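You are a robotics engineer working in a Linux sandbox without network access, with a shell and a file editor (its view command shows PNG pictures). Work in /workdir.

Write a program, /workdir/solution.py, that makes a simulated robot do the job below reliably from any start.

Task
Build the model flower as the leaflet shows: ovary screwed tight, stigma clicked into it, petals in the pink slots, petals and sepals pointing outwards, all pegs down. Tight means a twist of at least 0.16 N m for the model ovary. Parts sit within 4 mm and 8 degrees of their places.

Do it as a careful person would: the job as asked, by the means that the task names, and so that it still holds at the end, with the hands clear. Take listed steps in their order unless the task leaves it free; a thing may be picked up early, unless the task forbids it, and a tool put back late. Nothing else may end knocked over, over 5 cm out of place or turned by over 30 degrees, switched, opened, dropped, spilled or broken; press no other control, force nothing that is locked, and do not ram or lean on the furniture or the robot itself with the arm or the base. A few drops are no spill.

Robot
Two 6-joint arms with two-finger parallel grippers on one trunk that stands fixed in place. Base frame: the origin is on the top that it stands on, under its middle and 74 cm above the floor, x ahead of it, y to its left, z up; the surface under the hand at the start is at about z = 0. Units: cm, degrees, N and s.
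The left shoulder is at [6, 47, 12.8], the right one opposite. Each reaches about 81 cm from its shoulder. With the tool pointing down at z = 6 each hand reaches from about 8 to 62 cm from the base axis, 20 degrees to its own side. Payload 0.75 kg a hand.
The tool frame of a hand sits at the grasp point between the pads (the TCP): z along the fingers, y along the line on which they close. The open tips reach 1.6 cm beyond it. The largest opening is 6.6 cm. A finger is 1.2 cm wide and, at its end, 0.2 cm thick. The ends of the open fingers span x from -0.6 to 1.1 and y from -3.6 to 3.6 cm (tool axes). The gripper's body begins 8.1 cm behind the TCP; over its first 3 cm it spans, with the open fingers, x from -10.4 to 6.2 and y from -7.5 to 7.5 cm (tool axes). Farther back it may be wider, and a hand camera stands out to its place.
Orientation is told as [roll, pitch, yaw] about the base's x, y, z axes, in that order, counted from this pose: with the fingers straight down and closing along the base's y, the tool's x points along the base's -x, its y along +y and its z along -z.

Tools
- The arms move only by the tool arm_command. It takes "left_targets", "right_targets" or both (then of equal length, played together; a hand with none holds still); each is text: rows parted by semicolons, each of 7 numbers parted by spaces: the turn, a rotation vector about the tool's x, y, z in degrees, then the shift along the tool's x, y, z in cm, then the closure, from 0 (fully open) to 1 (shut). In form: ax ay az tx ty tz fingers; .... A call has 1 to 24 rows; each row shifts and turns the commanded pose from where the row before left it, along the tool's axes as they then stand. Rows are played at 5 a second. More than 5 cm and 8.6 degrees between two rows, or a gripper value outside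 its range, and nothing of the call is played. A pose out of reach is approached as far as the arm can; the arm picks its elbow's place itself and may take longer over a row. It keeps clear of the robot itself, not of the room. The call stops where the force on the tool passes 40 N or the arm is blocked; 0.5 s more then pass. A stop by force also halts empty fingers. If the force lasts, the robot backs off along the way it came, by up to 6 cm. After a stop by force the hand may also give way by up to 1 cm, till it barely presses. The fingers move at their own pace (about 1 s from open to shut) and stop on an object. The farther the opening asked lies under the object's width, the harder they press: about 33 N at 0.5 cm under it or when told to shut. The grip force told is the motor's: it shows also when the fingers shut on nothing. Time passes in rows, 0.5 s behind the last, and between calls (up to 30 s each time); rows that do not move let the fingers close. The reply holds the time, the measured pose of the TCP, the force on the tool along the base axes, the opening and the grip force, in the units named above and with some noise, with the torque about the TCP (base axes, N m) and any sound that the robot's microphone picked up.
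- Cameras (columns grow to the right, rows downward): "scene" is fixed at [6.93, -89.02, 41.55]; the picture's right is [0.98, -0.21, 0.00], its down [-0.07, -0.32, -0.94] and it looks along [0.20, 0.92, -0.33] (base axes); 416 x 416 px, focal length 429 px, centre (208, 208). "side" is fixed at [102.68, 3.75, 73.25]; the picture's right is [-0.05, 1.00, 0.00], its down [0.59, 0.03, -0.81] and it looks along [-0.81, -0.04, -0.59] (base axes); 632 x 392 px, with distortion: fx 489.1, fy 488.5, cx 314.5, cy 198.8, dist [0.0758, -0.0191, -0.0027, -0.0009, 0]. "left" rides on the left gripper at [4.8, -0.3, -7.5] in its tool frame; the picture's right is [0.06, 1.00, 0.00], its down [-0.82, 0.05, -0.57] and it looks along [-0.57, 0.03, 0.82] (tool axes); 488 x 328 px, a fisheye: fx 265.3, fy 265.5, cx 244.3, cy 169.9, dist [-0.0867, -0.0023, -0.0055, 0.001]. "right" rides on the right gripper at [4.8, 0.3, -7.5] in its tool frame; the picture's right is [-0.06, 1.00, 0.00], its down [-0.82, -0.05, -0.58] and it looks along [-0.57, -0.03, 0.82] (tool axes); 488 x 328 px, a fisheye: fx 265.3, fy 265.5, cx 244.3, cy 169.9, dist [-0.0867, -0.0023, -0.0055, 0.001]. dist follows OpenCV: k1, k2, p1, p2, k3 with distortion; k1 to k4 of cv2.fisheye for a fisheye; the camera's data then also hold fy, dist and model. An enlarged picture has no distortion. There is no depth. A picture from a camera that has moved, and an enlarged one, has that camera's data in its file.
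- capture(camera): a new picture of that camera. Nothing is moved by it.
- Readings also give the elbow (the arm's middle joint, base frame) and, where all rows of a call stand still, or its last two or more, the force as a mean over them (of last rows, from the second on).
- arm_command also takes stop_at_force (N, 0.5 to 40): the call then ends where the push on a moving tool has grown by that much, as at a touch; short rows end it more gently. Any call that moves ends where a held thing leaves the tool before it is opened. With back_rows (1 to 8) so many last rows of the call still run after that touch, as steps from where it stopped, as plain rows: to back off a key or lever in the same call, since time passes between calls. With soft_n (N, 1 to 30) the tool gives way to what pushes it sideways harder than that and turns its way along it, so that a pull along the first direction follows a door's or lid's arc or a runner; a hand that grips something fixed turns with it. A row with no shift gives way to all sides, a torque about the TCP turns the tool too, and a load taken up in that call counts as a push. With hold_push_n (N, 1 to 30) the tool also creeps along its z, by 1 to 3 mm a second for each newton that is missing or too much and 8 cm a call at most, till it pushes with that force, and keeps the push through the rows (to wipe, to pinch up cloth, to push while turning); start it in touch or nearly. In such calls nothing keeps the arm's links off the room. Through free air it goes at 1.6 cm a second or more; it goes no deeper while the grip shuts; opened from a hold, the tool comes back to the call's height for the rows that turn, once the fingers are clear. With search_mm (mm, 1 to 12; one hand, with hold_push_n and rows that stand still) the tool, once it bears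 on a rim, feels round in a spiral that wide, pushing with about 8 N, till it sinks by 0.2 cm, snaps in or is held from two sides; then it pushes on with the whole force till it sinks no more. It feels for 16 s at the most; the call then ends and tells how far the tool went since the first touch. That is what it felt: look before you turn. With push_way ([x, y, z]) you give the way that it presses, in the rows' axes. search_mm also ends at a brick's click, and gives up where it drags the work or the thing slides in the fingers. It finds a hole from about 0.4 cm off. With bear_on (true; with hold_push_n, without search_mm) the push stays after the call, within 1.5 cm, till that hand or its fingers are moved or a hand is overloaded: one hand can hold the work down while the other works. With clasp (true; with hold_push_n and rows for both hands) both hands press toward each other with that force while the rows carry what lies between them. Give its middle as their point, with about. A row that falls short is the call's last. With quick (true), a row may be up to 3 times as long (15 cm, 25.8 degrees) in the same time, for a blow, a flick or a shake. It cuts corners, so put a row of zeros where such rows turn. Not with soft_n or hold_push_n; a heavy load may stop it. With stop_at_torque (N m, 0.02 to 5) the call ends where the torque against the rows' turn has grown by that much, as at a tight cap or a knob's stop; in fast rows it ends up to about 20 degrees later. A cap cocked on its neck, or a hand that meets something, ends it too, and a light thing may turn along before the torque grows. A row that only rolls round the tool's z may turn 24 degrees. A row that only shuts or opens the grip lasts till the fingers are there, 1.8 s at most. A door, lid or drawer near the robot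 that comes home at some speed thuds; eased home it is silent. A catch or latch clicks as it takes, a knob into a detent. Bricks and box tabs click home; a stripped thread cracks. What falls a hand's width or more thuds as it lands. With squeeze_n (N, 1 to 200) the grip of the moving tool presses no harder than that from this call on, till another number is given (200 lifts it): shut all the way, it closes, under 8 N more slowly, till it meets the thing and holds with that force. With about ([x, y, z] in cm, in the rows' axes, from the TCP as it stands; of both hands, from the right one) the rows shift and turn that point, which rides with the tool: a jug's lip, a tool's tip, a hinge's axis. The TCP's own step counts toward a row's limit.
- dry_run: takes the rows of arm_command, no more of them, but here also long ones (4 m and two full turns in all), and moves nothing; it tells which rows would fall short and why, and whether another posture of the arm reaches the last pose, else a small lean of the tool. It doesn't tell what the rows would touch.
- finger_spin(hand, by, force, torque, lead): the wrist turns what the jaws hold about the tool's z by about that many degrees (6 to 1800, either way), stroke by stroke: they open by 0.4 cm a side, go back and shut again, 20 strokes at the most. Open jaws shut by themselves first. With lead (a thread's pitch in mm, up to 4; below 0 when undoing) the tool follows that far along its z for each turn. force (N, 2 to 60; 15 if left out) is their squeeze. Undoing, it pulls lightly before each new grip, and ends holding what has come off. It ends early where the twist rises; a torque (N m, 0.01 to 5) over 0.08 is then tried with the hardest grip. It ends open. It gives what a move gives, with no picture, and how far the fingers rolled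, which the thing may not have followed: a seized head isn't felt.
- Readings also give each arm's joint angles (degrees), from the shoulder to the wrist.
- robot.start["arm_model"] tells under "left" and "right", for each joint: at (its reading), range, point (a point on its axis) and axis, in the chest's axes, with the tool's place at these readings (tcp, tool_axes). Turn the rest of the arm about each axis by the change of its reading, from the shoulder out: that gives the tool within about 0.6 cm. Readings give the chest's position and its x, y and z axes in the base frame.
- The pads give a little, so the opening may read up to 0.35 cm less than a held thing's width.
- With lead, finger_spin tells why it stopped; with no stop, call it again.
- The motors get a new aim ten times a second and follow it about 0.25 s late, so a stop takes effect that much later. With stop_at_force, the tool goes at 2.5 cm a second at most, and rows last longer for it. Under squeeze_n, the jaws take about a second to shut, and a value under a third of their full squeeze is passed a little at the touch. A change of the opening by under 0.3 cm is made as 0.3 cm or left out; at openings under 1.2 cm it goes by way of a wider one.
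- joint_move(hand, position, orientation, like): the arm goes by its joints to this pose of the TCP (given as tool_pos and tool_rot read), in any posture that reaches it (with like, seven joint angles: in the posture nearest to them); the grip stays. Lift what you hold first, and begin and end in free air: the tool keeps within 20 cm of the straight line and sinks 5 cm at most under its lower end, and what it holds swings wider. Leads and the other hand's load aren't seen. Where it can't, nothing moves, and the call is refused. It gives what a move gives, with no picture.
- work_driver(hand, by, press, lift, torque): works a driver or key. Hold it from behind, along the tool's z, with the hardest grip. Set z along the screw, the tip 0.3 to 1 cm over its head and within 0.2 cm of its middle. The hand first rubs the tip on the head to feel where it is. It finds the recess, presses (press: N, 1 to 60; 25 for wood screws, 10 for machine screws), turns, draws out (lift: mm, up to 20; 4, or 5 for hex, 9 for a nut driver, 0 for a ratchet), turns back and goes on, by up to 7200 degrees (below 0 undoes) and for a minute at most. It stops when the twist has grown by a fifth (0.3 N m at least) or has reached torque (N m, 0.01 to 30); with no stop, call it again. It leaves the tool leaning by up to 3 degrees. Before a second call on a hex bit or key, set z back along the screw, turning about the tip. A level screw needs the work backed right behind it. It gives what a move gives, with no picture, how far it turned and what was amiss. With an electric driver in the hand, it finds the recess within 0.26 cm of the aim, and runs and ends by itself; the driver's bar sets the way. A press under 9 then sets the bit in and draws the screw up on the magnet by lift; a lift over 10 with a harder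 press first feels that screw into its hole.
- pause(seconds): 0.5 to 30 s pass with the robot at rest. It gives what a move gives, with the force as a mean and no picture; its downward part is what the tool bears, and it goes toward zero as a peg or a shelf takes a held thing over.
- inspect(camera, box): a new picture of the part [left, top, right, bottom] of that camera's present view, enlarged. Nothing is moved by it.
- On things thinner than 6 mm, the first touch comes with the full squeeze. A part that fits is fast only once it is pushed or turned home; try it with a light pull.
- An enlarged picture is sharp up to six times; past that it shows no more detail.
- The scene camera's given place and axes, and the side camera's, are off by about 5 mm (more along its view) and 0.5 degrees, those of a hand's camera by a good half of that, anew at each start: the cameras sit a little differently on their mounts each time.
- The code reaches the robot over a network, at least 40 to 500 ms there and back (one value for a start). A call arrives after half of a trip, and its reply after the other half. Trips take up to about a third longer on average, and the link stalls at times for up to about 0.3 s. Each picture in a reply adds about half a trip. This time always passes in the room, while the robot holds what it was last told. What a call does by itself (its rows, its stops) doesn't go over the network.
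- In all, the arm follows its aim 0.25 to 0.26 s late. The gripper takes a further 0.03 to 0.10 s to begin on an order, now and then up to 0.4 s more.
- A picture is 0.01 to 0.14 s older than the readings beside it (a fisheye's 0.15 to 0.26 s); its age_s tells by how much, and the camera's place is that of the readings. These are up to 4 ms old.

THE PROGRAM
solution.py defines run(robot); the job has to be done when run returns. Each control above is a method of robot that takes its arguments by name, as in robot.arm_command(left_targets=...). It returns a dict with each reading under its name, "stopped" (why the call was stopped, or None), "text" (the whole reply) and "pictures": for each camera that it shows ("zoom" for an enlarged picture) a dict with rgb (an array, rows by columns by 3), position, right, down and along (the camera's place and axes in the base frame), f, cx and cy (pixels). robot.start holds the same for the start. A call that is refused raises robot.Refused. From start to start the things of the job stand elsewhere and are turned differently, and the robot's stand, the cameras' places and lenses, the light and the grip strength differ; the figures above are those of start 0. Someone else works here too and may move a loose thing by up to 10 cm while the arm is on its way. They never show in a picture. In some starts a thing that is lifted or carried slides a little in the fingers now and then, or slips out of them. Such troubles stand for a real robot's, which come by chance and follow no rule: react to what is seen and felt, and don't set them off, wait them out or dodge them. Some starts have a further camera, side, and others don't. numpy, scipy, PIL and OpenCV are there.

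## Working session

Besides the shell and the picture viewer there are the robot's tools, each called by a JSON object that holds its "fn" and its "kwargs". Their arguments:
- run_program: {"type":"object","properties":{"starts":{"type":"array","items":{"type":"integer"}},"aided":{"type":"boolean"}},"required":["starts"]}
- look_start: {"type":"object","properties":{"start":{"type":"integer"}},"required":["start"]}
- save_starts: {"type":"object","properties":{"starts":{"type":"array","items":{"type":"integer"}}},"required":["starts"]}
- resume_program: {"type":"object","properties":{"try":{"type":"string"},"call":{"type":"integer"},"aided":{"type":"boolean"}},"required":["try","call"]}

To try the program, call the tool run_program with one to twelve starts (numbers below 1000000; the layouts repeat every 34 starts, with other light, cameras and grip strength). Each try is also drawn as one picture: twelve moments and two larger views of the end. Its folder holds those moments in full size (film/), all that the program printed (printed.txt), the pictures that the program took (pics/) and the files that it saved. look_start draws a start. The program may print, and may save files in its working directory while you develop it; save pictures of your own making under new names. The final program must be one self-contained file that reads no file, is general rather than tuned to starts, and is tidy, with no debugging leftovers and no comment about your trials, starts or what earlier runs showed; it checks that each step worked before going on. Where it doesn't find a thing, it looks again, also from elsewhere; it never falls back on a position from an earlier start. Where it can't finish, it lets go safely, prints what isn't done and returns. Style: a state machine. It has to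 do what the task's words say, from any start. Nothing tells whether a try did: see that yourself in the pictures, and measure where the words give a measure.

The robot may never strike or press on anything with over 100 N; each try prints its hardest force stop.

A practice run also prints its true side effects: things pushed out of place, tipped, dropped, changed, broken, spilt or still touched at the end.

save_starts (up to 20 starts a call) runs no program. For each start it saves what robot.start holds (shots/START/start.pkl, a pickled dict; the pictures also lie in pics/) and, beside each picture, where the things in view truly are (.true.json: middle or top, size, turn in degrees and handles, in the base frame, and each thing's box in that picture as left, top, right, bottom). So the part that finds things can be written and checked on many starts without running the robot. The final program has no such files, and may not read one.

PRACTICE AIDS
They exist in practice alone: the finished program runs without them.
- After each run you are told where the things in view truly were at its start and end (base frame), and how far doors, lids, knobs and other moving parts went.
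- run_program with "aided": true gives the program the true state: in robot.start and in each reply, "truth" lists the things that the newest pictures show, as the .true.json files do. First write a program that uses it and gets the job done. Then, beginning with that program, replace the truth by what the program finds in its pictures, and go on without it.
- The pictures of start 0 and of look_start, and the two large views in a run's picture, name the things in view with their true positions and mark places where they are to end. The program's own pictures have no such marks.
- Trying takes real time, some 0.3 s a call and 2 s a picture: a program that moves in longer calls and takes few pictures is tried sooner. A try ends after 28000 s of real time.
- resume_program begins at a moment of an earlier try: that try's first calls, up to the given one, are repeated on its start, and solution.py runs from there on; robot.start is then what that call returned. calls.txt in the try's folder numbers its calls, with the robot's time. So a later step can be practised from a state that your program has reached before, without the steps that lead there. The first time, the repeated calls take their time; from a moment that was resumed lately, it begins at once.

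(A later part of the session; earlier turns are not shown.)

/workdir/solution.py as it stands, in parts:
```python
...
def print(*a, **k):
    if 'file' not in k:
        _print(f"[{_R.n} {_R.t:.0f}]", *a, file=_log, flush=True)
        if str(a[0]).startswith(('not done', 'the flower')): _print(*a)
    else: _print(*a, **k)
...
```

View /workdir/runs/044_start324/film.png

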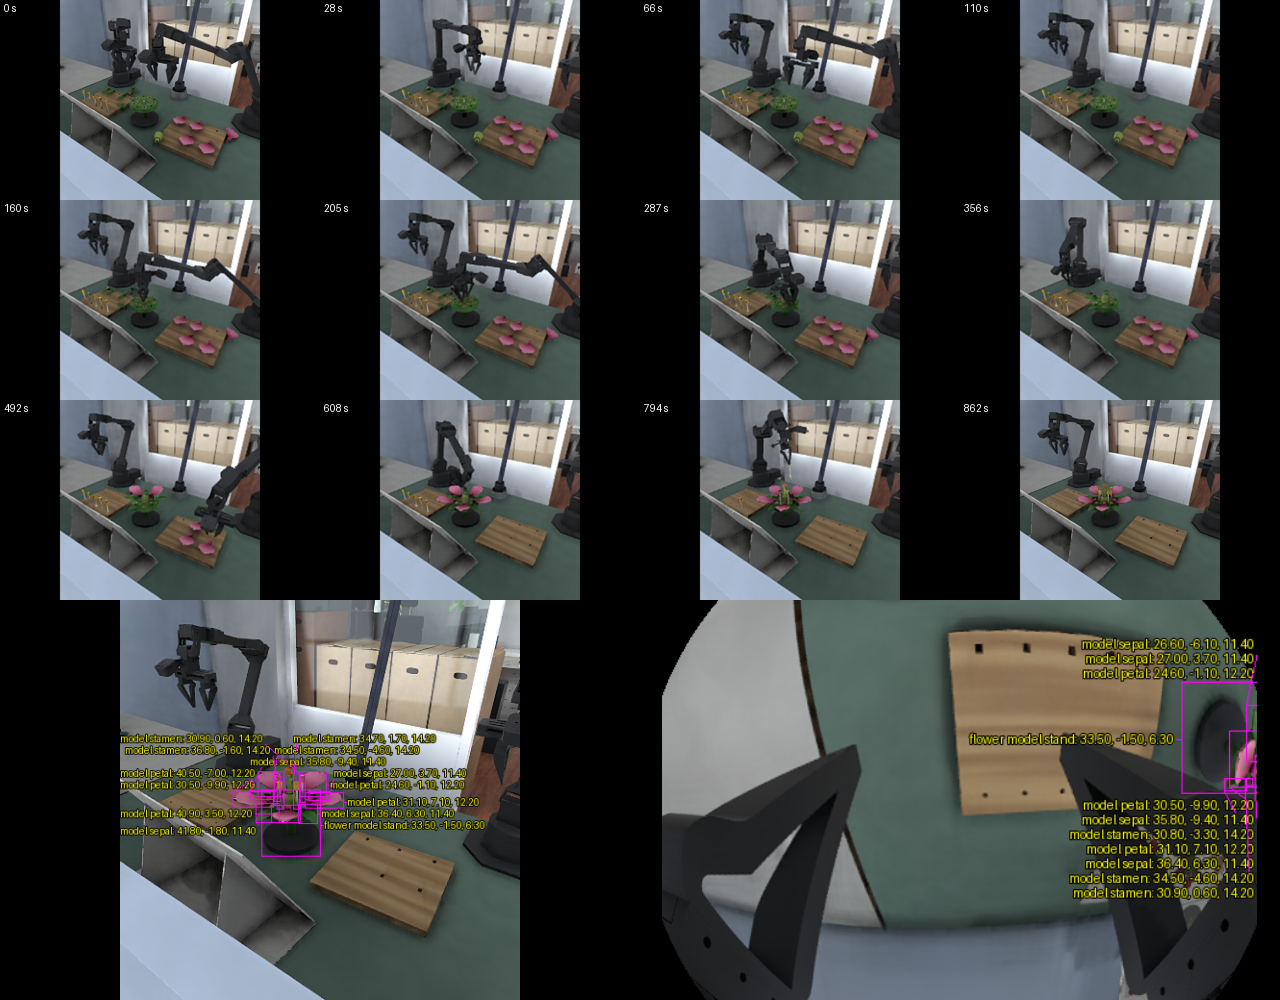

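```bash
cd /workdir && cp -r src /tmp/src_044 && dev/build.sh && python3 dev/unused.py; awk 'length>120' solution.py; grep -n -i -E 'DEV|debug|open\(|truth|start ?[0-9]|trial|run [0-9]|_tb|pickle|\.json|TODO' solution.py; cat src/a_geom.py src/b_shapes.py src/c_parts.py
```

```text
2175 solution.py
never used: [('__init__', 118), ('_', 638)]
"""Builds the model flower in the leaflet's order: ovary, sepals, petals, stigma, stamens.

The hands' cameras do all the finding: models of the stand and the parts are fitted to the edges in their pictures.
Views of the stand's disc also calibrate the arms. A planner chooses hand, grasp and seat for each part, and lays a
part down for a new grasp where no single one will do. The class Job, at the end, is the state machine.
Units are cm, degrees and N; a pose is a 4 x 4 matrix.
"""
import collections
import itertools
import math

import cv2
import numpy as np
from scipy.optimize import least_squares, linear_sum_assignment
from scipy.spatial import cKDTree
from scipy.spatial.transform import Rotation

HANDS = ("left", "right")
EX, EY, EZ = np.eye(3)
FINGERS_DOWN = np.diag([-1.0, 1.0, -1.0])


# ---------------------------------------------------------------- geometry

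def unit(v):
    v = np.asarray(v, float)
    return v / (np.linalg.norm(v, axis=-1, keepdims=True) + 1e-12)


def rot(vec):
    """Rotation matrix of a rotation vector in degrees."""
    return cv2.Rodrigues(np.radians(np.asarray(vec, float)))[0]


def rotvec(R):
    return Rotation.from_matrix(R).as_rotvec(degrees=True)


def pose(R=np.eye(3), p=(0, 0, 0)):
    T = np.eye(4)
    T[:3, :3], T[:3, 3] = R, p
    return T


def shift(p):
    return pose(p=p)


def turn(vec):
    return pose(rot(vec))


def inv(T):
    return pose(T[:3, :3].T, -T[:3, :3].T @ T[:3, 3])


def apply(T, pts):
    return np.asarray(pts, float) @ T[:3, :3].T + T[:3, 3]


def twist(v):
    """Pose of six numbers: a shift in cm, then a rotation vector in degrees."""
    return pose(rot(v[3:6]), v[:3])


def untwist(T):
    return np.concatenate([T[:3, 3], rotvec(T[:3, :3])])


def gap(A, B):
    """Distance and angle between two poses."""
    cos = (np.trace(A[:3, :3].T @ B[:3, :3]) - 1) / 2
    return np.linalg.norm(A[:3, 3] - B[:3, 3]), math.degrees(math.acos(min(1, max(-1, cos))))


def grid(*axes):
    return np.stack(np.meshgrid(*axes, indexing="ij"), -1)


def blend(A, B, t):
    return pose(A[:3, :3] @ rot(t * rotvec(A[:3, :3].T @ B[:3, :3])), (1 - t) * A[:3, 3] + t * B[:3, 3])


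def angle_between(a, b):
    return math.degrees(math.acos(min(1, max(-1, float(unit(a) @ unit(b))))))


def frame(z, x, p=(0, 0, 0)):
    """Pose with this z axis and with its x axis as near to x as can be."""
    z = unit(z)
    x = unit(np.asarray(x, float) - z * (z @ x))
    return pose(np.column_stack([x, np.cross(z, x), z]), p)


def heading(deg):
    return np.array([math.cos(math.radians(deg)), math.sin(math.radians(deg)), 0.0])


def azimuth(v):
    return math.degrees(math.atan2(v[1], v[0]))


def rot_y(deg):
    c, s = math.cos(math.radians(deg)), math.sin(math.radians(deg))
    return np.array([[c, 0, s], [0, 1, 0], [-s, 0, c]])


def rot_z(deg):
    c, s = math.cos(math.radians(deg)), math.sin(math.radians(deg))
    return np.array([[c, -s, 0], [s, c, 0], [0, 0, 1]])


# ---------------------------------------------------------------- kinematics

class Chain:
    """Closed-form kinematics of one arm; joints: waist, shoulder, elbow, roll, pitch, spin."""

    def __init__(self, hand, start):
        model = start["arm_model"][hand]
        points = np.array(model["point"]) + start["chest position"]
        self.sign = 1 if hand == "right" else -1
        self.shoulder = points[1]
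        self.upper = np.linalg.norm(points[3] - points[1])
        self.fore = np.linalg.norm(points[5] - points[3])
        self.tool = np.linalg.norm(np.array(model["tcp"]) - model["point"][5])
        rise = (points[3] - points[1]) @ rot_z(self.sign * model["at"][0])
        self.kink = math.degrees(math.atan2(rise[0], rise[2])) - model["at"][1]
        self.limits = np.delete(np.array(model["range"]), 2, axis=0)

    def links(self, q):
        """Elbow, wrist and the tool's pose."""
        waist = rot_z(self.sign * q[0])
        elbow = self.shoulder + self.upper * (waist @ rot_y(q[1] + self.kink))[:, 2]
        fore = waist @ rot_y(q[1] + q[2])
        wrist = elbow + self.fore * fore[:, 2]
        R = fore @ rot_z(self.sign * q[3]) @ rot_y(q[4]) @ rot_z(self.sign * q[5])
        return elbow, wrist, pose(R, wrist + self.tool * R[:, 2])

    def forward(self, q):
        return self.links(q)[2]

    def inverse(self, T):
        """Joint angles with the elbow up, or None where the arm is too short."""
        d = T[:3, 3] - self.tool * T[:3, 2] - self.shoulder
        length = np.linalg.norm(d)
        cos = (length ** 2 - self.upper ** 2 - self.fore ** 2) / (2 * self.upper * self.fore)
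        if abs(cos) >= 1:
            return None
        bend = math.acos(cos)
        lean = math.acos(d[2] / length) - math.atan2(self.fore * math.sin(bend), self.upper + self.fore * cos)
        waist, shoulder, elbow = azimuth(d), math.degrees(lean) - self.kink, math.degrees(bend) + self.kink
        W = (rot_z(waist) @ rot_y(shoulder + elbow)).T @ T[:3, :3]
        pitch = math.degrees(math.acos(min(1, max(-1, W[2, 2]))))
        roll = math.degrees(math.atan2(W[1, 2], W[0, 2]))
        spin = math.degrees(math.atan2(W[2, 1], -W[2, 0]))
        return np.array([self.sign * waist, shoulder, elbow, self.sign * roll, pitch, self.sign * spin])


# ---------------------------------------------------------------- shapes

class Shape:
    """Triangle mesh made of lofts; a loft is a stack of rings with one tint."""

    def __init__(self, lofts):
        self.lofts = [(np.asarray(rings, float), tint) for rings, tint in lofts]
        vertices, faces, self.tints, owner = [], [], [], []
        for index, (rings, tint) in enumerate(self.lofts):
            count, n = rings.shape[:2]
            base, new = len(vertices), []
            for i, j in itertools.product(range(count - 1), range(n)):
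                a, b = base + i * n + j, base + i * n + (j + 1) % n
                new += [(a, b, b + n), (a, b + n, a + n)]
            last = base + (count - 1) * n
            for j in range(n):
                new += [(base + count * n, base + (j + 1) % n, base + j),
                        (base + count * n + 1, last + j, last + (j + 1) % n)]
            vertices += [*rings.reshape(-1, 3), rings[0].mean(0), rings[-1].mean(0)]
            if np.linalg.det(np.array(vertices)[new]).sum() < 0:
                new = [face[::-1] for face in new]
            faces += new
            owner += [index] * len(new)
            self.tints.append(tint)
        self.vertices, self.faces = np.array(vertices), np.array(faces)
        sides = {}
        for index, face in enumerate(faces):
            for k in range(3):
                sides.setdefault(tuple(sorted((face[k], face[k - 1]))), []).append((index, face[k - 2]))
        self.edges = np.array(list(sides))
        self.edge_faces, self.edge_apex = np.array(list(sides.values())).transpose(2, 0, 1)
        self.face_loft = np.array(owner)
        self.edge_loft = self.face_loft[self.edge_faces[:, 0]]
        a, b, c = self.vertices[self.faces].transpose(1, 0, 2)
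        self.normals = unit(np.cross(b - a, c - a))
        self.offsets = (self.normals * a).sum(1)
        self.crease = (self.normals[self.edge_faces[:, 0]] * self.normals[self.edge_faces[:, 1]]).sum(1) < 0.5
        self.areas = np.linalg.norm(np.cross(b - a, c - a), axis=1) / 2
        self.centre = (self.vertices.min(0) + self.vertices.max(0)) / 2
        self.radius = np.linalg.norm(self.vertices - self.centre, axis=1).max()

    def squashed(self, axis, share):
        """This shape with only a share of its thickness along an axis."""
        return Shape([(rings - (1 - share) * rings @ np.outer(axis, axis), tint) for rings, tint in self.lofts])

    def facing(self, eye):
        return self.normals @ eye > self.offsets

    def surface(self, count, tint=None):
        """Points spread over the surface, or over its part of one tint, and the face of each."""
        steps = np.arange(count) + 0.5
        ends = np.cumsum(self.areas * (tint is None or np.array(self.tints)[self.face_loft] == tint))
        face = np.searchsorted(ends, steps * ends[-1] / count)
        s, t = np.sqrt(steps * 0.7548777 % 1)[:, None], (steps * 0.5698403 % 1)[:, None]
        a, b, c = self.vertices[self.faces[face]].transpose(1, 0, 2)
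        return (1 - s) * a + s * (1 - t) * b + s * t * c, face

    def cloud(self, spacing):
        """Points on the surface and along the sharp edges, about this far apart."""
        pts = [self.surface(int(3 * self.areas.sum() / spacing ** 2))[0]]
        for a, b in self.vertices[self.edges[self.crease]]:
            pts.insert(0, np.linspace(a, b, int(2 * np.linalg.norm(b - a) / spacing) + 2))
        pts = np.vstack(pts)
        return pts[np.unique(np.round(pts / spacing), axis=0, return_index=True)[1]]


def square_rings(levels):
    """Rings of (z, half length, half width)."""
    return [[(x, y, z), (-x, y, z), (-x, -y, z), (x, -y, z)] for z, x, y in levels]


def box_rings(x0, x1, y0, y1, z0, z1):
    return [[(x1, y1, z), (x0, y1, z), (x0, y0, z), (x1, y0, z)] for z in (z0, z1)]


def round_rings(levels, sides=20):
    """Rings of (z, radius)."""
    return [[r * heading(360 * k / sides) + z * EZ for k in range(sides)] for z, r in levels]


def blade_rings(stations, thickness):
    """Cross sections of a cupped blade from stations of (x, z, half width, rise of the rim)."""
    stations = np.asarray(stations, float)
    along = unit(np.gradient(stations[:, :2], axis=0))
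    across = np.array([-1, -0.55, 0, 0.55, 1])
    rings = []
    for (x, z, width, rise), (dx, dz) in zip(stations, along):
        normal = np.array([-dz, 0, dx])
        middle = np.array([x, 0, z]) + np.outer(across * width, EY) + np.outer(rise * across ** 2, normal)
        rings.append([*(middle + normal * thickness / 2), *(middle - normal * thickness / 2)[::-1]])
    return rings


# ---------------------------------------------------------------- the things of the job

BLOCK = square_rings([(0, 0.8, 0.7), (1.8, 0.8, 0.7), (2.0, 0.6, 0.5)])
PEG = square_rings([(-1.35, 0.38, 0.23), (-1.18, 0.5, 0.35), (0.1, 0.5, 0.35)])
SEPAL_BLADE = blade_rings([
    (0.6, 0.35, 0.63, 0.06), (1.2, 0.36, 1.06, 0.19), (1.9, 0.39, 1.38, 0.32), (2.6, 0.44, 1.54, 0.40),
    (3.3, 0.49, 1.51, 0.38), (4.0, 0.55, 1.30, 0.28), (4.7, 0.62, 0.93, 0.14), (5.3, 0.68, 0.53, 0.04),
    (5.86, 0.74, 0.13, 0)], 0.3)
PETAL_BLADE = blade_rings([
    (0.6, 1.05, 0.61, 0), (1.5, 1.23, 1.42, 0.07), (2.5, 1.53, 2.09, 0.19), (3.5, 1.91, 2.64, 0.32),
    (4.5, 2.35, 3.02, 0.41), (5.4, 2.75, 3.14, 0.43), (6.3, 3.12, 2.90, 0.36), (7.0, 3.35, 2.32, 0.23),
    (7.6, 3.5, 1.39, 0.09), (8.0, 3.56, 0.72, 0.01), (8.48, 3.59, 0.04, 0)], 0.3)
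SEPAL = Shape([(BLOCK, "leaf"), (PEG, "leaf"), (SEPAL_BLADE, "leaf")])
PETAL = Shape([(BLOCK, "pink"), (PEG, "pink"), (PETAL_BLADE, "pink")])
OVARY = Shape([(round_rings([(0, 1.8), (2.1, 1.8), (2.89, 1.31), (2.9, 0.86), (4.3, 0.86)]), "lime")])
STIGMA = Shape([
    (round_rings([(-1.15, 0.17), (-1.03, 0.255), (0, 0.255), (0, 0.75), (0.05, 0.75), (0.88, 0.43), (3.5, 0.43)], 14),
     "lime"),
    (round_rings([(3.48, 0.54), (3.76, 0.91), (4.69, 0.91), (4.97, 0.66)], 14), "orange")])
STAMEN = Shape([
    (round_rings([(-1.35, 0.15), (-1.2, 0.25), (0, 0.25), (0, 0.51), (0.39, 0.51), (0.96, 0.3), (5.42, 0.3)], 14),
     "cream"),
    (round_rings([(5.4, 0.43), (5.61, 0.65), (7.13, 0.65), (7.38, 0.42)], 14), "yellow")])

DISC_LEVEL = 11.2
BOARD_LEVEL = 1.8
SPOKES = [turn([0, 0, 72 * k]) for k in range(5)]
STAMEN_SEATS = [spoke @ shift([3.35, 0, 0]) for spoke in SPOKES]
SEPAL_SEATS = [spoke @ shift([5.7, 0, 0]) for spoke in SPOKES]
PETAL_SEATS = [spoke @ turn([0, 0, 36]) @ shift([5.075, 0, 0]) for spoke in SPOKES]
MARKS = Shape([(apply(seat, round_rings([(0, 0.7), (0.004, 0.7)], 14)), "yellow") for seat in STAMEN_SEATS]
              + [(apply(seat, square_rings([(0, 0.97, 0.817), (0.004, 0.97, 0.817)])), "pink")
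                 for seat in PETAL_SEATS])
DISC = Shape([(round_rings([(-2, 7.1), (0, 7.1)], 48), "green")])
FOOT = Shape([(round_rings([(-DISC_LEVEL, 7.5), (-9, 7.5), (-9, 1.2), (-2, 1.2)], 24), "green")])
BOARD = Shape([(square_rings([(-BOARD_LEVEL, 11.5, 13), (0, 11.5, 13)]), "wood")])
LEAFLET_TILT = turn([0, 31, 0])
LEAFLET = Shape([([apply(LEAFLET_TILT, [(0, y, 0), (0.3, y, 0), (0.3, y, 29.7), (0, y, 29.7)])
                   for y in np.linspace(-21.1, 21.1, 8)], "paper")])

# Cross sections of a finger in the tool's axes: z, least x, most x, inner y and outer y, from half the opening.
FINGER = np.array([(-8.1, -2.5, 2.9, 0.8, 2.6), (-7.0, -2.5, 2.9, 0.8, 2.6), (-5.6, -2.66, 2.9, 0.79, 2.6),
                   (-4.2, -2.36, 1.97, 0.61, 2.64), (-1.5, -1.33, 1.42, 0.31, 1.51), (1.6, -0.15, 0.85, 0, 0.13)])
FINGERS = {side: Shape([([[(x1, side * yi, z), (x0, side * yi, z), (x0, side * yo, z), (x1, side * yo, z)]
                          for z, x0, x1, yi, yo in FINGER[1:]], "dark")]) for side in (1, -1)}
TIP = np.array([0.35, 0, 1.6])
# Boxes round the rail, the camera, the housing and the wrist: least x, most x, half y, least z, most z.
HAND_BOXES = np.array([(-2.8, 2.9, 7.5, -11.2, -8.1), (2.5, 6.4, 1.5, -11, -7.0), (-11.5, -2.5, 3.7, -15.5, -8.1),
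                       (-3.8, 3.8, 4.0, -25, -11)])


def fingers_at(tool, opening):
    return [(shape, tool @ shift([0, side * opening / 2, 0])) for side, shape in FINGERS.items()]
```

```bash
cd /workdir && cat src/e_arm.py
```

```text
# ---------------------------------------------------------------- the arms

MOUNTS = {"left": twist([4.755, -0.285, -7.52, -28.08, -26.445, 83.65]),
          "right": twist([4.755, 0.285, -7.52, -26.865, -28.53, 90.22])}
WAIST, SHOULDER = np.eye(6, dtype=int)[:2]
STRAIGHT = 14  # the elbow's reading below which rows can't be relied on to bend it again
TOUCH = 12  # an upward force, in N, that is more than the joints' friction


class Stopped(Exception):
    """A move ended before its last row."""


class Arm:
    """One arm, moved by its joints. Poses and angles are the true ones, as far as the calibration knows them."""

    JITTER = np.array([0.09, 0.2, 0.28, 0.13, 0.25, 0.12])  # degrees by which a joint's small move may miss
    STIFFNESS = np.array([3.3, 3.3, 3.6, 1.2, 1.2, 1.0])  # N m a degree

    def __init__(self, robot, hand):
        self.robot, self.hand = robot, hand
        self.side = 1 if hand == "left" else -1
        self.chain = Chain(hand, robot.start)
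        self.lens, self.mount, self.gains = robot.start["pictures"][hand], MOUNTS[hand], np.ones(3)
        self.offsets = np.zeros(6)
        self.lags = {way: np.zeros(6) for way in (-1, 0, 1)}
        self.closure, self.sure, self.heard = 0.0, False, ""
        self.note(robot.start)
        self.aim = self.read
        self.gains = self.view(straightened(self.lens)).gains()

    # What the arm reads

    def note(self, reply):
        turned = Rotation.from_euler("xyz", reply[self.hand + "_tool_rot"], degrees=True).as_matrix()
        self.read = self.chain.inverse(pose(turned @ FINGERS_DOWN, reply[self.hand + "_tool_pos"]))
        angles = np.delete(reply[self.hand + "_joint angles"], 2)
        if self.read is None or np.abs(self.read - angles).max() > 2:
            self.read = angles
        self.opening, self.reply = reply[self.hand + "_gripper_width"], reply
        self.heard += str(reply.get("heard") or "")

    @property
    def joints(self):
        return self.read + self.offsets

    @property
    def tool(self):
        return self.chain.forward(self.joints)

    @property
    def bearing(self):
        """The force with which the hand bears on what is under it."""
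        return self.reply[self.hand + "_wrist_force"][2]

    @property
    def torque(self):
        """The twist about the tool's z that the wrist puts out, its own friction included."""
        return -float(self.tool[:3, 2] @ self.reply[self.hand + "_torque"])

    def solve(self, T):
        """Joint angles for this pose of the tool, or None near a limit, a dead point or the robot's mast."""
        q = self.chain.inverse(T)
        if q is None or q[0] > 93 and self.side * self.chain.links(q)[1][1] < 0:
            return None
        read, (low, high) = q - self.offsets, self.chain.limits.T
        easy = self.bend(q) > 26 and q[2] < 165 and abs(q[3]) < 115 and min(q[4], read[4]) > 14
        return q if easy and (read > low + 3).all() and (read < high - 3).all() else None

    def lifted(self, q, rise):
        """Joint angles that take the hand up from q by so many cm, by turning the shoulder alone."""
        span = np.linalg.norm((self.chain.forward(q)[:3, 3] - self.chain.shoulder)[:2])
        return q - math.degrees(rise / span) * SHOULDER

    def bend(self, q):
        """The elbow's angle at these joint angles: the true one or the one that is read, whichever is less."""
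        return 0 if q is None else q[2] - max(0, self.offsets[2])

    def backed(self, distance):
        """Joint angles that draw the hand back along its fingers; near full stretch the shoulder lifts it instead."""
        q = self.chain.inverse(self.tool @ shift(-distance * EZ))
        return q if self.bend(q) > 24 else self.lifted(self.joints, distance)

    # Pictures

    def view(self, picture):
        return View(picture, self.tool @ self.mount, self.gains, fingers_at(self.tool, self.opening))

    def look(self):
        return self.view(straightened(self.robot.capture(camera=self.hand)["pictures"][self.hand]))

    def zoom(self, points, pad=1.0):
        """An enlarged view that holds these points and a pad of some centimetres round them."""
        local = apply(inv(self.tool @ self.mount), points)
        local[:, 2] = np.maximum(local[:, 2], 1.0)
        px = cv2.fisheye.projectPoints(local[:, None], np.zeros(3), np.zeros(3), lens_matrix(self.lens),
                                       np.array(self.lens["dist"]))[0][:, 0]
        pad = pad * self.lens["f"] / np.linalg.norm(local, axis=1).min()
        rows, columns = self.lens["rgb"].shape[:2]
        frame_low, frame_high = np.array([(columns - rows) / 2 - 20, 0]), np.array([(columns + rows) / 2 + 20, rows])
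        low = np.clip(px.min(0) - pad, frame_low, frame_high - 80)
        high = np.clip(px.max(0) + pad, low + 80, frame_high)
        box = [int(v) for v in (*low, *high)]
        return self.view(self.robot.inspect(camera=self.hand, box=box)["pictures"]["zoom"])

    # Moves

    def aim_for(self, q, ways):
        """The aim at which joints that move in these ways (-1, 0, 1) come to rest at q, against weight and friction."""
        elbow, wrist, _ = self.chain.links(q)
        sag = 0.02 * sum(np.linalg.norm((p - self.chain.shoulder)[:2]) for p in (elbow, wrist))
        friction = np.array([0.28, 0.3 + 0.35 * sag, 0.45, 0.15, 0.15, 0.25])
        learnt = np.array([self.lags[way][k] for k, way in enumerate(ways)])
        return q - self.offsets - np.array([0, sag, 0.5, 0, 0, 0]) + ways * friction - learnt

    def learn(self, q, ways):
        for k, (way, miss) in enumerate(zip(ways, np.clip(self.joints - q, -0.8, 0.8))):
            if way:
                self.lags[way][k] += 0.35 * miss
                self.lags[-way][k] += 0.1 * miss
        self.lags = {way: np.clip(lag, -1.2, 1.2) for way, lag in self.lags.items()}
        self.lags[0] = (self.lags[1] + self.lags[-1]) / 2

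    def play(self, aims, **options):
        """Sends joint aims as rows; an aim that is too far for one row takes several."""
        longest, fine = np.array([4.4, 7.6]) * (3 if options.get("quick") else 1), [self.aim]
        for aim in aims:
            count = int((gap(self.chain.forward(fine[-1]), self.chain.forward(aim)) / longest).max()) + 1
            fine += [*np.linspace(fine[-1], aim, count + 1)[1:]]
        for k in range(0, len(fine) - 1, 24):
            poses = [self.chain.forward(q) for q in fine[k:k + 25]]
            moves = [untwist(inv(a) @ b) for a, b in zip(poses, poses[1:])]
            rows = ";".join(" ".join(f"{v:.5f}" for v in (*move[3:], *move[:3], self.closure)) for move in moves)
            self.note(self.robot.arm_command(**{self.hand + "_targets": rows}, **options))
            self.aim = fine[k + len(moves)]
            if self.reply["stopped"] or "out of reach" in self.reply["text"] or self.read[2] < STRAIGHT:
                self.lose_aim()
                raise Stopped(self.reply["stopped"] or "out of reach")

    def lose_aim(self):
        self.aim, self.sure = self.aim_for(self.joints, np.zeros(6, int)), False

    def regain_aim(self):
        """Sets the commanded pose anew, as stops reset it and rows let it drift, and bends a stretched elbow.

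        The hand must be in free air.
        """
        self.lose_aim()
        if self.aim[2] < 22:
            self.aim = self.lifted(self.aim + (34 - self.aim[2]) * np.array([0, -0.5, 1, 0, -0.5, 0]), 4)
        T = self.chain.forward(self.aim)
        angles = Rotation.from_matrix(T[:3, :3] @ FINGERS_DOWN).as_euler("xyz", degrees=True)
        self.note(self.robot.joint_move(hand=self.hand, position=T[:3, 3].tolist(), orientation=angles.tolist(),
                                        like=np.insert(self.aim, 2, 0).tolist()))
        self.sure = True

    def follow(self, path, pace=9.0, free=True, settle=2, **options):
        """Goes through these joint angles at up to pace cm a row, starting and ending gently."""
        corners = [self.joints, *path]
        fine = np.vstack([np.linspace(a, b, 12, endpoint=False) for a, b in zip(corners, corners[1:])] + [path[-1]])
        poses = [self.chain.forward(q) for q in fine]
        moves = np.array([gap(a, b) for a, b in zip(poses, poses[1:])]) / [1, 2]
        effort = np.cumsum([0, *np.maximum(moves.max(1), np.abs(np.diff(fine, axis=0)).max(1) / 2.2) / pace + 1e-6])
        for count in itertools.count(1):
            steps = np.minimum(1, np.minimum(np.arange(count) + 1, count - np.arange(count) - 0.4) / 2.2)
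            if steps.sum() >= effort[-1]:
                break
        marks = np.cumsum(steps) * effort[-1] / steps.sum()
        ways, last, aims = np.zeros(6, int), self.joints, []
        for q in np.column_stack([np.interp(marks, effort, column) for column in fine.T]):
            moved = np.abs(q - last) > 0.12
            ways, last = np.where(moved, np.sign(q - last), ways).astype(int), np.where(moved, q, last)
            aims.append(self.aim_for(q, ways))
        self.play(aims + aims[-1:] * settle, quick=pace > 3.5, **options)
        if free:
            self.learn(path[-1], ways)

    def line(self, T, pace=3.0, free=True):
        """Moves the tool straight to this pose."""
        path = [self.chain.inverse(blend(self.tool, T, t)) for t in np.linspace(0, 1, 5)[1:]]
        if any(q is None for q in path):
            raise Stopped("out of reach")
        self.follow(path, pace, free)

    def trim(self, T, point, bounds, tries=6):
        """Nudges the fewest joints until a point of the tool is where it would be at T, or the hand touches down.

        bounds holds the errors that may remain: sideways and upward in cm, and in degrees.
        """
        weights = 1 / np.repeat(bounds, (2, 1, 3))
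        for attempt in range(tries + 1):
            if self.bearing > TOUCH:
                self.relax()
                return False
            q = self.joints
            error = self.miss(q, T, point) * weights
            if max(np.linalg.norm(error[:2]), abs(error[2]), np.linalg.norm(error[3:])) < 1:
                return True
            if attempt == tries:
                return False
            J = np.column_stack([error - self.miss(q + 0.01 * e, T, point) * weights for e in np.eye(6)]) / 0.01
            options = []
            for chosen in list(itertools.product((0, 1), repeat=6))[1:]:
                A = J * chosen
                change = np.linalg.lstsq(A, error, rcond=1e-6)[0] * chosen
                options.append((((error - A @ change) ** 2).sum() + ((A * self.JITTER) ** 2).sum(), change))
            change = min(options, key=lambda option: option[0])[1]
            change *= min(1, 5 / np.abs(change).max())
            ways = np.sign(change).astype(int)
            aim = self.aim_for(q + change, ways)
            count = int(np.abs(change).max() / 2) + 1
            self.play([self.aim + (aim - self.aim) * (k + 1) / count for k in range(count)])
            self.learn(q + change, ways)

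    def lower(self, distance, pace=0.5):
        """Moves the hand down by so many cm, or up, by turning the shoulder alone."""
        aim = self.aim.copy()
        aim[1] = self.aim_for(self.lifted(self.joints, -distance), SHOULDER * (1 if distance > 0 else -1))[1]
        self.play([*np.linspace(self.aim, aim, int(abs(aim[1] - self.aim[1]) / pace) + 2)[1:], aim])

    def push(self, newtons):
        """Bears down by that much more, by shifting each joint's aim as far as the joint would give way."""
        rises = [self.chain.forward(self.joints + 0.01 * e)[2, 3] - self.tool[2, 3] for e in np.eye(6)]
        self.play([self.aim - newtons * np.array(rises) / 100 / math.radians(0.01) / self.STIFFNESS] * 2)

    def relax(self):
        """Stops bearing on whatever the hand touches."""
        self.play([*np.linspace(self.aim, self.aim_for(self.joints, np.zeros(6, int)), 4)[1:]], quick=True)

    def miss(self, q, T, point):
        here = self.chain.forward(q)
        return np.concatenate([apply(T, point) - apply(here, point), rotvec(T[:3, :3] @ here[:3, :3].T)])

    def set_opening(self, opening):
        """The fingers go to this opening with the next move."""
        self.closure = float(np.clip(1 - opening / 6.6, 0, 1))

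    def grip(self, opening, **options):
        self.set_opening(opening)
        self.play([self.aim], **options)


def calibrate(arms, sightings):
    """Sets the arms' joint offsets and camera mounts from sightings of the disc.

    A sighting holds an arm, its readings, and the disc's pose in its camera's axes.
    Gives the disc's pose and the misfit of the sightings, which is about 1 if they agree.
    """
    spreads = np.array([1.2, 0.5, 0.5, 3.5, 3.5, 3.5, 0.25, 0.25, 0.25, 0.3, 0.3, 0.3])
    arm, read, seen = sightings[0]
    first = arm.chain.forward(read + arm.offsets) @ arm.mount @ seen

    def disc(x):
        return pose(rot_z(azimuth(first[:3, 0]) + x[2]), [first[0, 3] + x[0], first[1, 3] + x[1], DISC_LEVEL])

    def residuals(x):
        errors = dict(zip(arms, x[3:].reshape(-1, 12)))
        found = [error / spreads for error in errors.values()]
        for arm, read, seen in sightings:
            T = arm.chain.forward(read + errors[arm][:6]) @ MOUNTS[arm.hand] @ twist(errors[arm][6:]) @ seen
            found.append(untwist(inv(disc(x)) @ nearest_spoke(T, disc(x))) / np.repeat((0.05, 0.2), 3))
        return np.concatenate(found)

    result = least_squares(residuals, np.zeros(3 + 12 * len(arms)))
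    for arm, error in zip(arms, result.x[3:].reshape(-1, 12)):
        arm.offsets, arm.mount = error[:6], MOUNTS[arm.hand] @ twist(error[6:])
    return disc(result.x), math.sqrt(2 * result.cost / (6 * len(sightings)))


def nearest_spoke(T, like):
    """The disc looks the same every fifth of a turn; this is the one of its poses that is nearest to another."""
    return min((T @ spoke for spoke in SPOKES), key=lambda option: gap(option, like)[1])
```

```bash
cd /workdir && cat src/d_vision.py src/f_scene.py src/g_plan.py | python3 -c "
import sys,re,ast
src=sys.stdin.read()
for l in src.splitlines():
    if '#' in l: print(l.strip()[:130])
t=ast.parse(src)
for n in ast.walk(t):
    if isinstance(n,(ast.FunctionDef,ast.ClassDef)) and ast.get_docstring(n): print(n.name,':',' '.join(ast.get_docstring(n).split())[:220])
"; grep -n 'print(' solution.py
```

```text
# ---------------------------------------------------------------- pictures
# The usual colour of each surface, with the camera's exposure and colour cast taken out.
# How well a colour suits each tint, from the logs of its red (u) and blue (v) over its green (light).
# ---------------------------------------------------------------- kinds of parts and ways to hold them
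SLACK, RELEASE = 0.55, 0.35  # room between each finger and a part on the way to it, and on letting go
GRAZE = 0.25  # the tips may come this much nearer to what lies under them than to other things
# ---------------------------------------------------------------- the scene and the room for the hand
mast = -0.25 * points[:, 2], 0  # it leans backward
# ---------------------------------------------------------------- planning
NEVER, TOPPLE, RELAY = 1e3, 15.0, 4.0  # costs
# Rolls of the hand round a part that lies loose, and their costs; the part rolls into line as the fingers shut.
intrusion = np.minimum(12.4 - from_base, 10.3 - hand[:, 2]).max()  # the arm keeps well clear of its own base
self.place = None  # the part's pose in its seat, with the turn that suits the hand
burnt_tints : How well colours that have some of their channels at the camera's ceiling suit each tint.
straightened : A fisheye picture as a pinhole camera would have taken it.
View : A pinhole picture, the place of its camera, that camera's gain for each colour, and the fingers in its way.
nearest_face : Depth of the nearest of the triangles at each pixel, or a large number.
Outline : Points on the visible edges of a shape, with their outward directions in the picture.
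find_edges : Offset along each normal to the likeliest border of the tint, and how clear that border is (0 to 1).
edge_jacobian : Change of each point's pixel along its normal with a small twist of the thing, in the thing's axes.
Fit : The pose of a rigid group of shapes that best suits the edges in some views. reach: how far off the guess may be, in cm. doubt: the guess's spread along and about the axes of the pivot. others: posed shapes that may hide
Looks : What a kind of thing looks like, and the ways in which it usually lies. tints: the first is the one to look for. ups: directions of the thing that may point up. grain: the step of the search in cm. level: the thing stand
Search : Finds things of one kind that the views show and that are not among the known posed shapes. oddness: gives for a pose how much less its fit is to be trusted.
find_leaflet : Pose of the middle of the leaflet's foot, where mat and paper meet; None if it is not seen.
Grasp : The tool's pose in a part's axes, and the width of the part between the fingers.
Kind : One kind of part. holds: rows of azimuths, leans toward the camera's side, point of contact, width and cost of its grasps. rests: directions of the part that point up when it lies still, the handiest first. depth: how fa
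Part : A part and its pose: in the room while it is loose, in the disc's axes once it is fitted.
HandCloud : Points on the hand; pads is the room that each of them wants round it.
Scene : What is known of the things on the table.
Room : The free room in a scene, leaving one part out.
raised : Joint angles that lift the hand and its load to this level and shift them aside, or None if they are above it.
within_reach : Joint angles for this pose, with the hand leaning out as far as it takes to get there.
Move : A pose of a hand's tool, the grasp that goes with it, and what it costs.
strain : Cost of holding the tool at a pose, by its slant and by the arm's posture.
tightness : Cost of working with this much room.
moves_at : The moves that take these holds on a part at this pose, the easiest first and obstacles aside. With slanted, a part that lies may also be taken from a little to its side.
cheapest : The best of some sorted moves; their hindrance is slow to reckon and is left out where it can't matter.
plan_reach : The best of some moves that take a part from the table or lay it there.
off_table : This pose of the tool, raised as far as it takes to keep the fingertips from pressing on the table.
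blindness : Cost of aiming with little of the disc in view, past the fingers and the part that they hold.
plan_seat : The best move that puts a part into a seat with this hand and grasp. slack widens the limits for a part that is in hand, where it never sits quite as planned.
plan_stroke : An arm and its joint angles, 3 degrees apart, along a long clockwise turn round a point, with the least lean.
lying : The pose of a part that lies on the table at this place, turned in this way.
on_bare_table : Cost of a grasp on a part that lies at this pose with nothing near it.
free_places : Free places on the table, well apart from each other; roomy ones and those between the arms come first.
Plan : Which part to take by which move, and where to: into a seat, or to a spot on the table.
Planner : Chooses the next thing to do with the loose parts of one kind.
evidence : From -1 to 1 for each pixel; less for a burnt-out one that may as well be of the mat or a board.
cover : How much of a shape's tints the picture shows where that shape would be.
gains : How much brighter than usual each colour is: roughly by the fingers, then by the mat.
scale : Pixels to a centimetre at this point.
triangles : Pixels and depths of the corners of the faces that the posed shapes turn to the camera.
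measure : Normal equations from the edges within reach of the outline.
trust : The quality of the whole or of the pieces with these tints, whichever is less.
finds : Yields a fit for each find; space is a grid of the points where the thing may be.
sweep : The fit at that one of many places where the whole thing would cover most of each of its tints.
guesses : Poses near the seed that cover most of the thing's tints, the best first.
fits : Whether the fingers can shut without meeting another piece of the part.
tidy : Turns a round part about its axis so that its x axis points up, or ahead if it stands.
apart : Distance and angle between two poses of a part.
sits : Whether a part at this pose is in that seat. Ovary and stigma stand higher until they are made fast.
bad_luck : Cost of trying a hold that is like those that have failed on this part.
adopt : Notes a part that was found at this pose, as fitted if that is one of the free seats.
flower : The fitted parts as posed shapes in the disc's axes.
things : The posed shapes that may hide something.
top : The height of the flower as it is now.
solids : Distance from the table, the boards, the leaflet, the stand and the robot's bases; below 0 inside.
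search : A search for parts that distrusts poses in which they would reach into something solid.
settled : A measured pose, moved up or down onto what the part rests on.
for_hand : The least room round the hand at some stages, each a pose of the tool and an opening.
along : How much more room there is along a path of joint angles than is wanted; less is wanted at its ends.
route : Joint angles that lead to the goal, over the things in the way; if need be the hand rises on a slant.
picks : The ways to take a part, the best first.
choose : Pairs the parts with the seats. Hard seats and parts on or near the stand come first, as the flower grows.
prospects : For each rest of a part, the holds that can take it from there, at the cost of all that then remains.
relay : The best way to lay a part down so that it is nearer to being fitted.
topple : The best way to stand a part on the table so tilted that it falls toward its handiest rest when let go.
1580:            print("interrupted:", repr(trouble))
1892:        print("lost a", self.plan.part.kind.name)
2166:                print("interrupted:", repr(trouble))
2170:        print("not done: " + ", ".join(undone) if undone else "the flower is built")
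```

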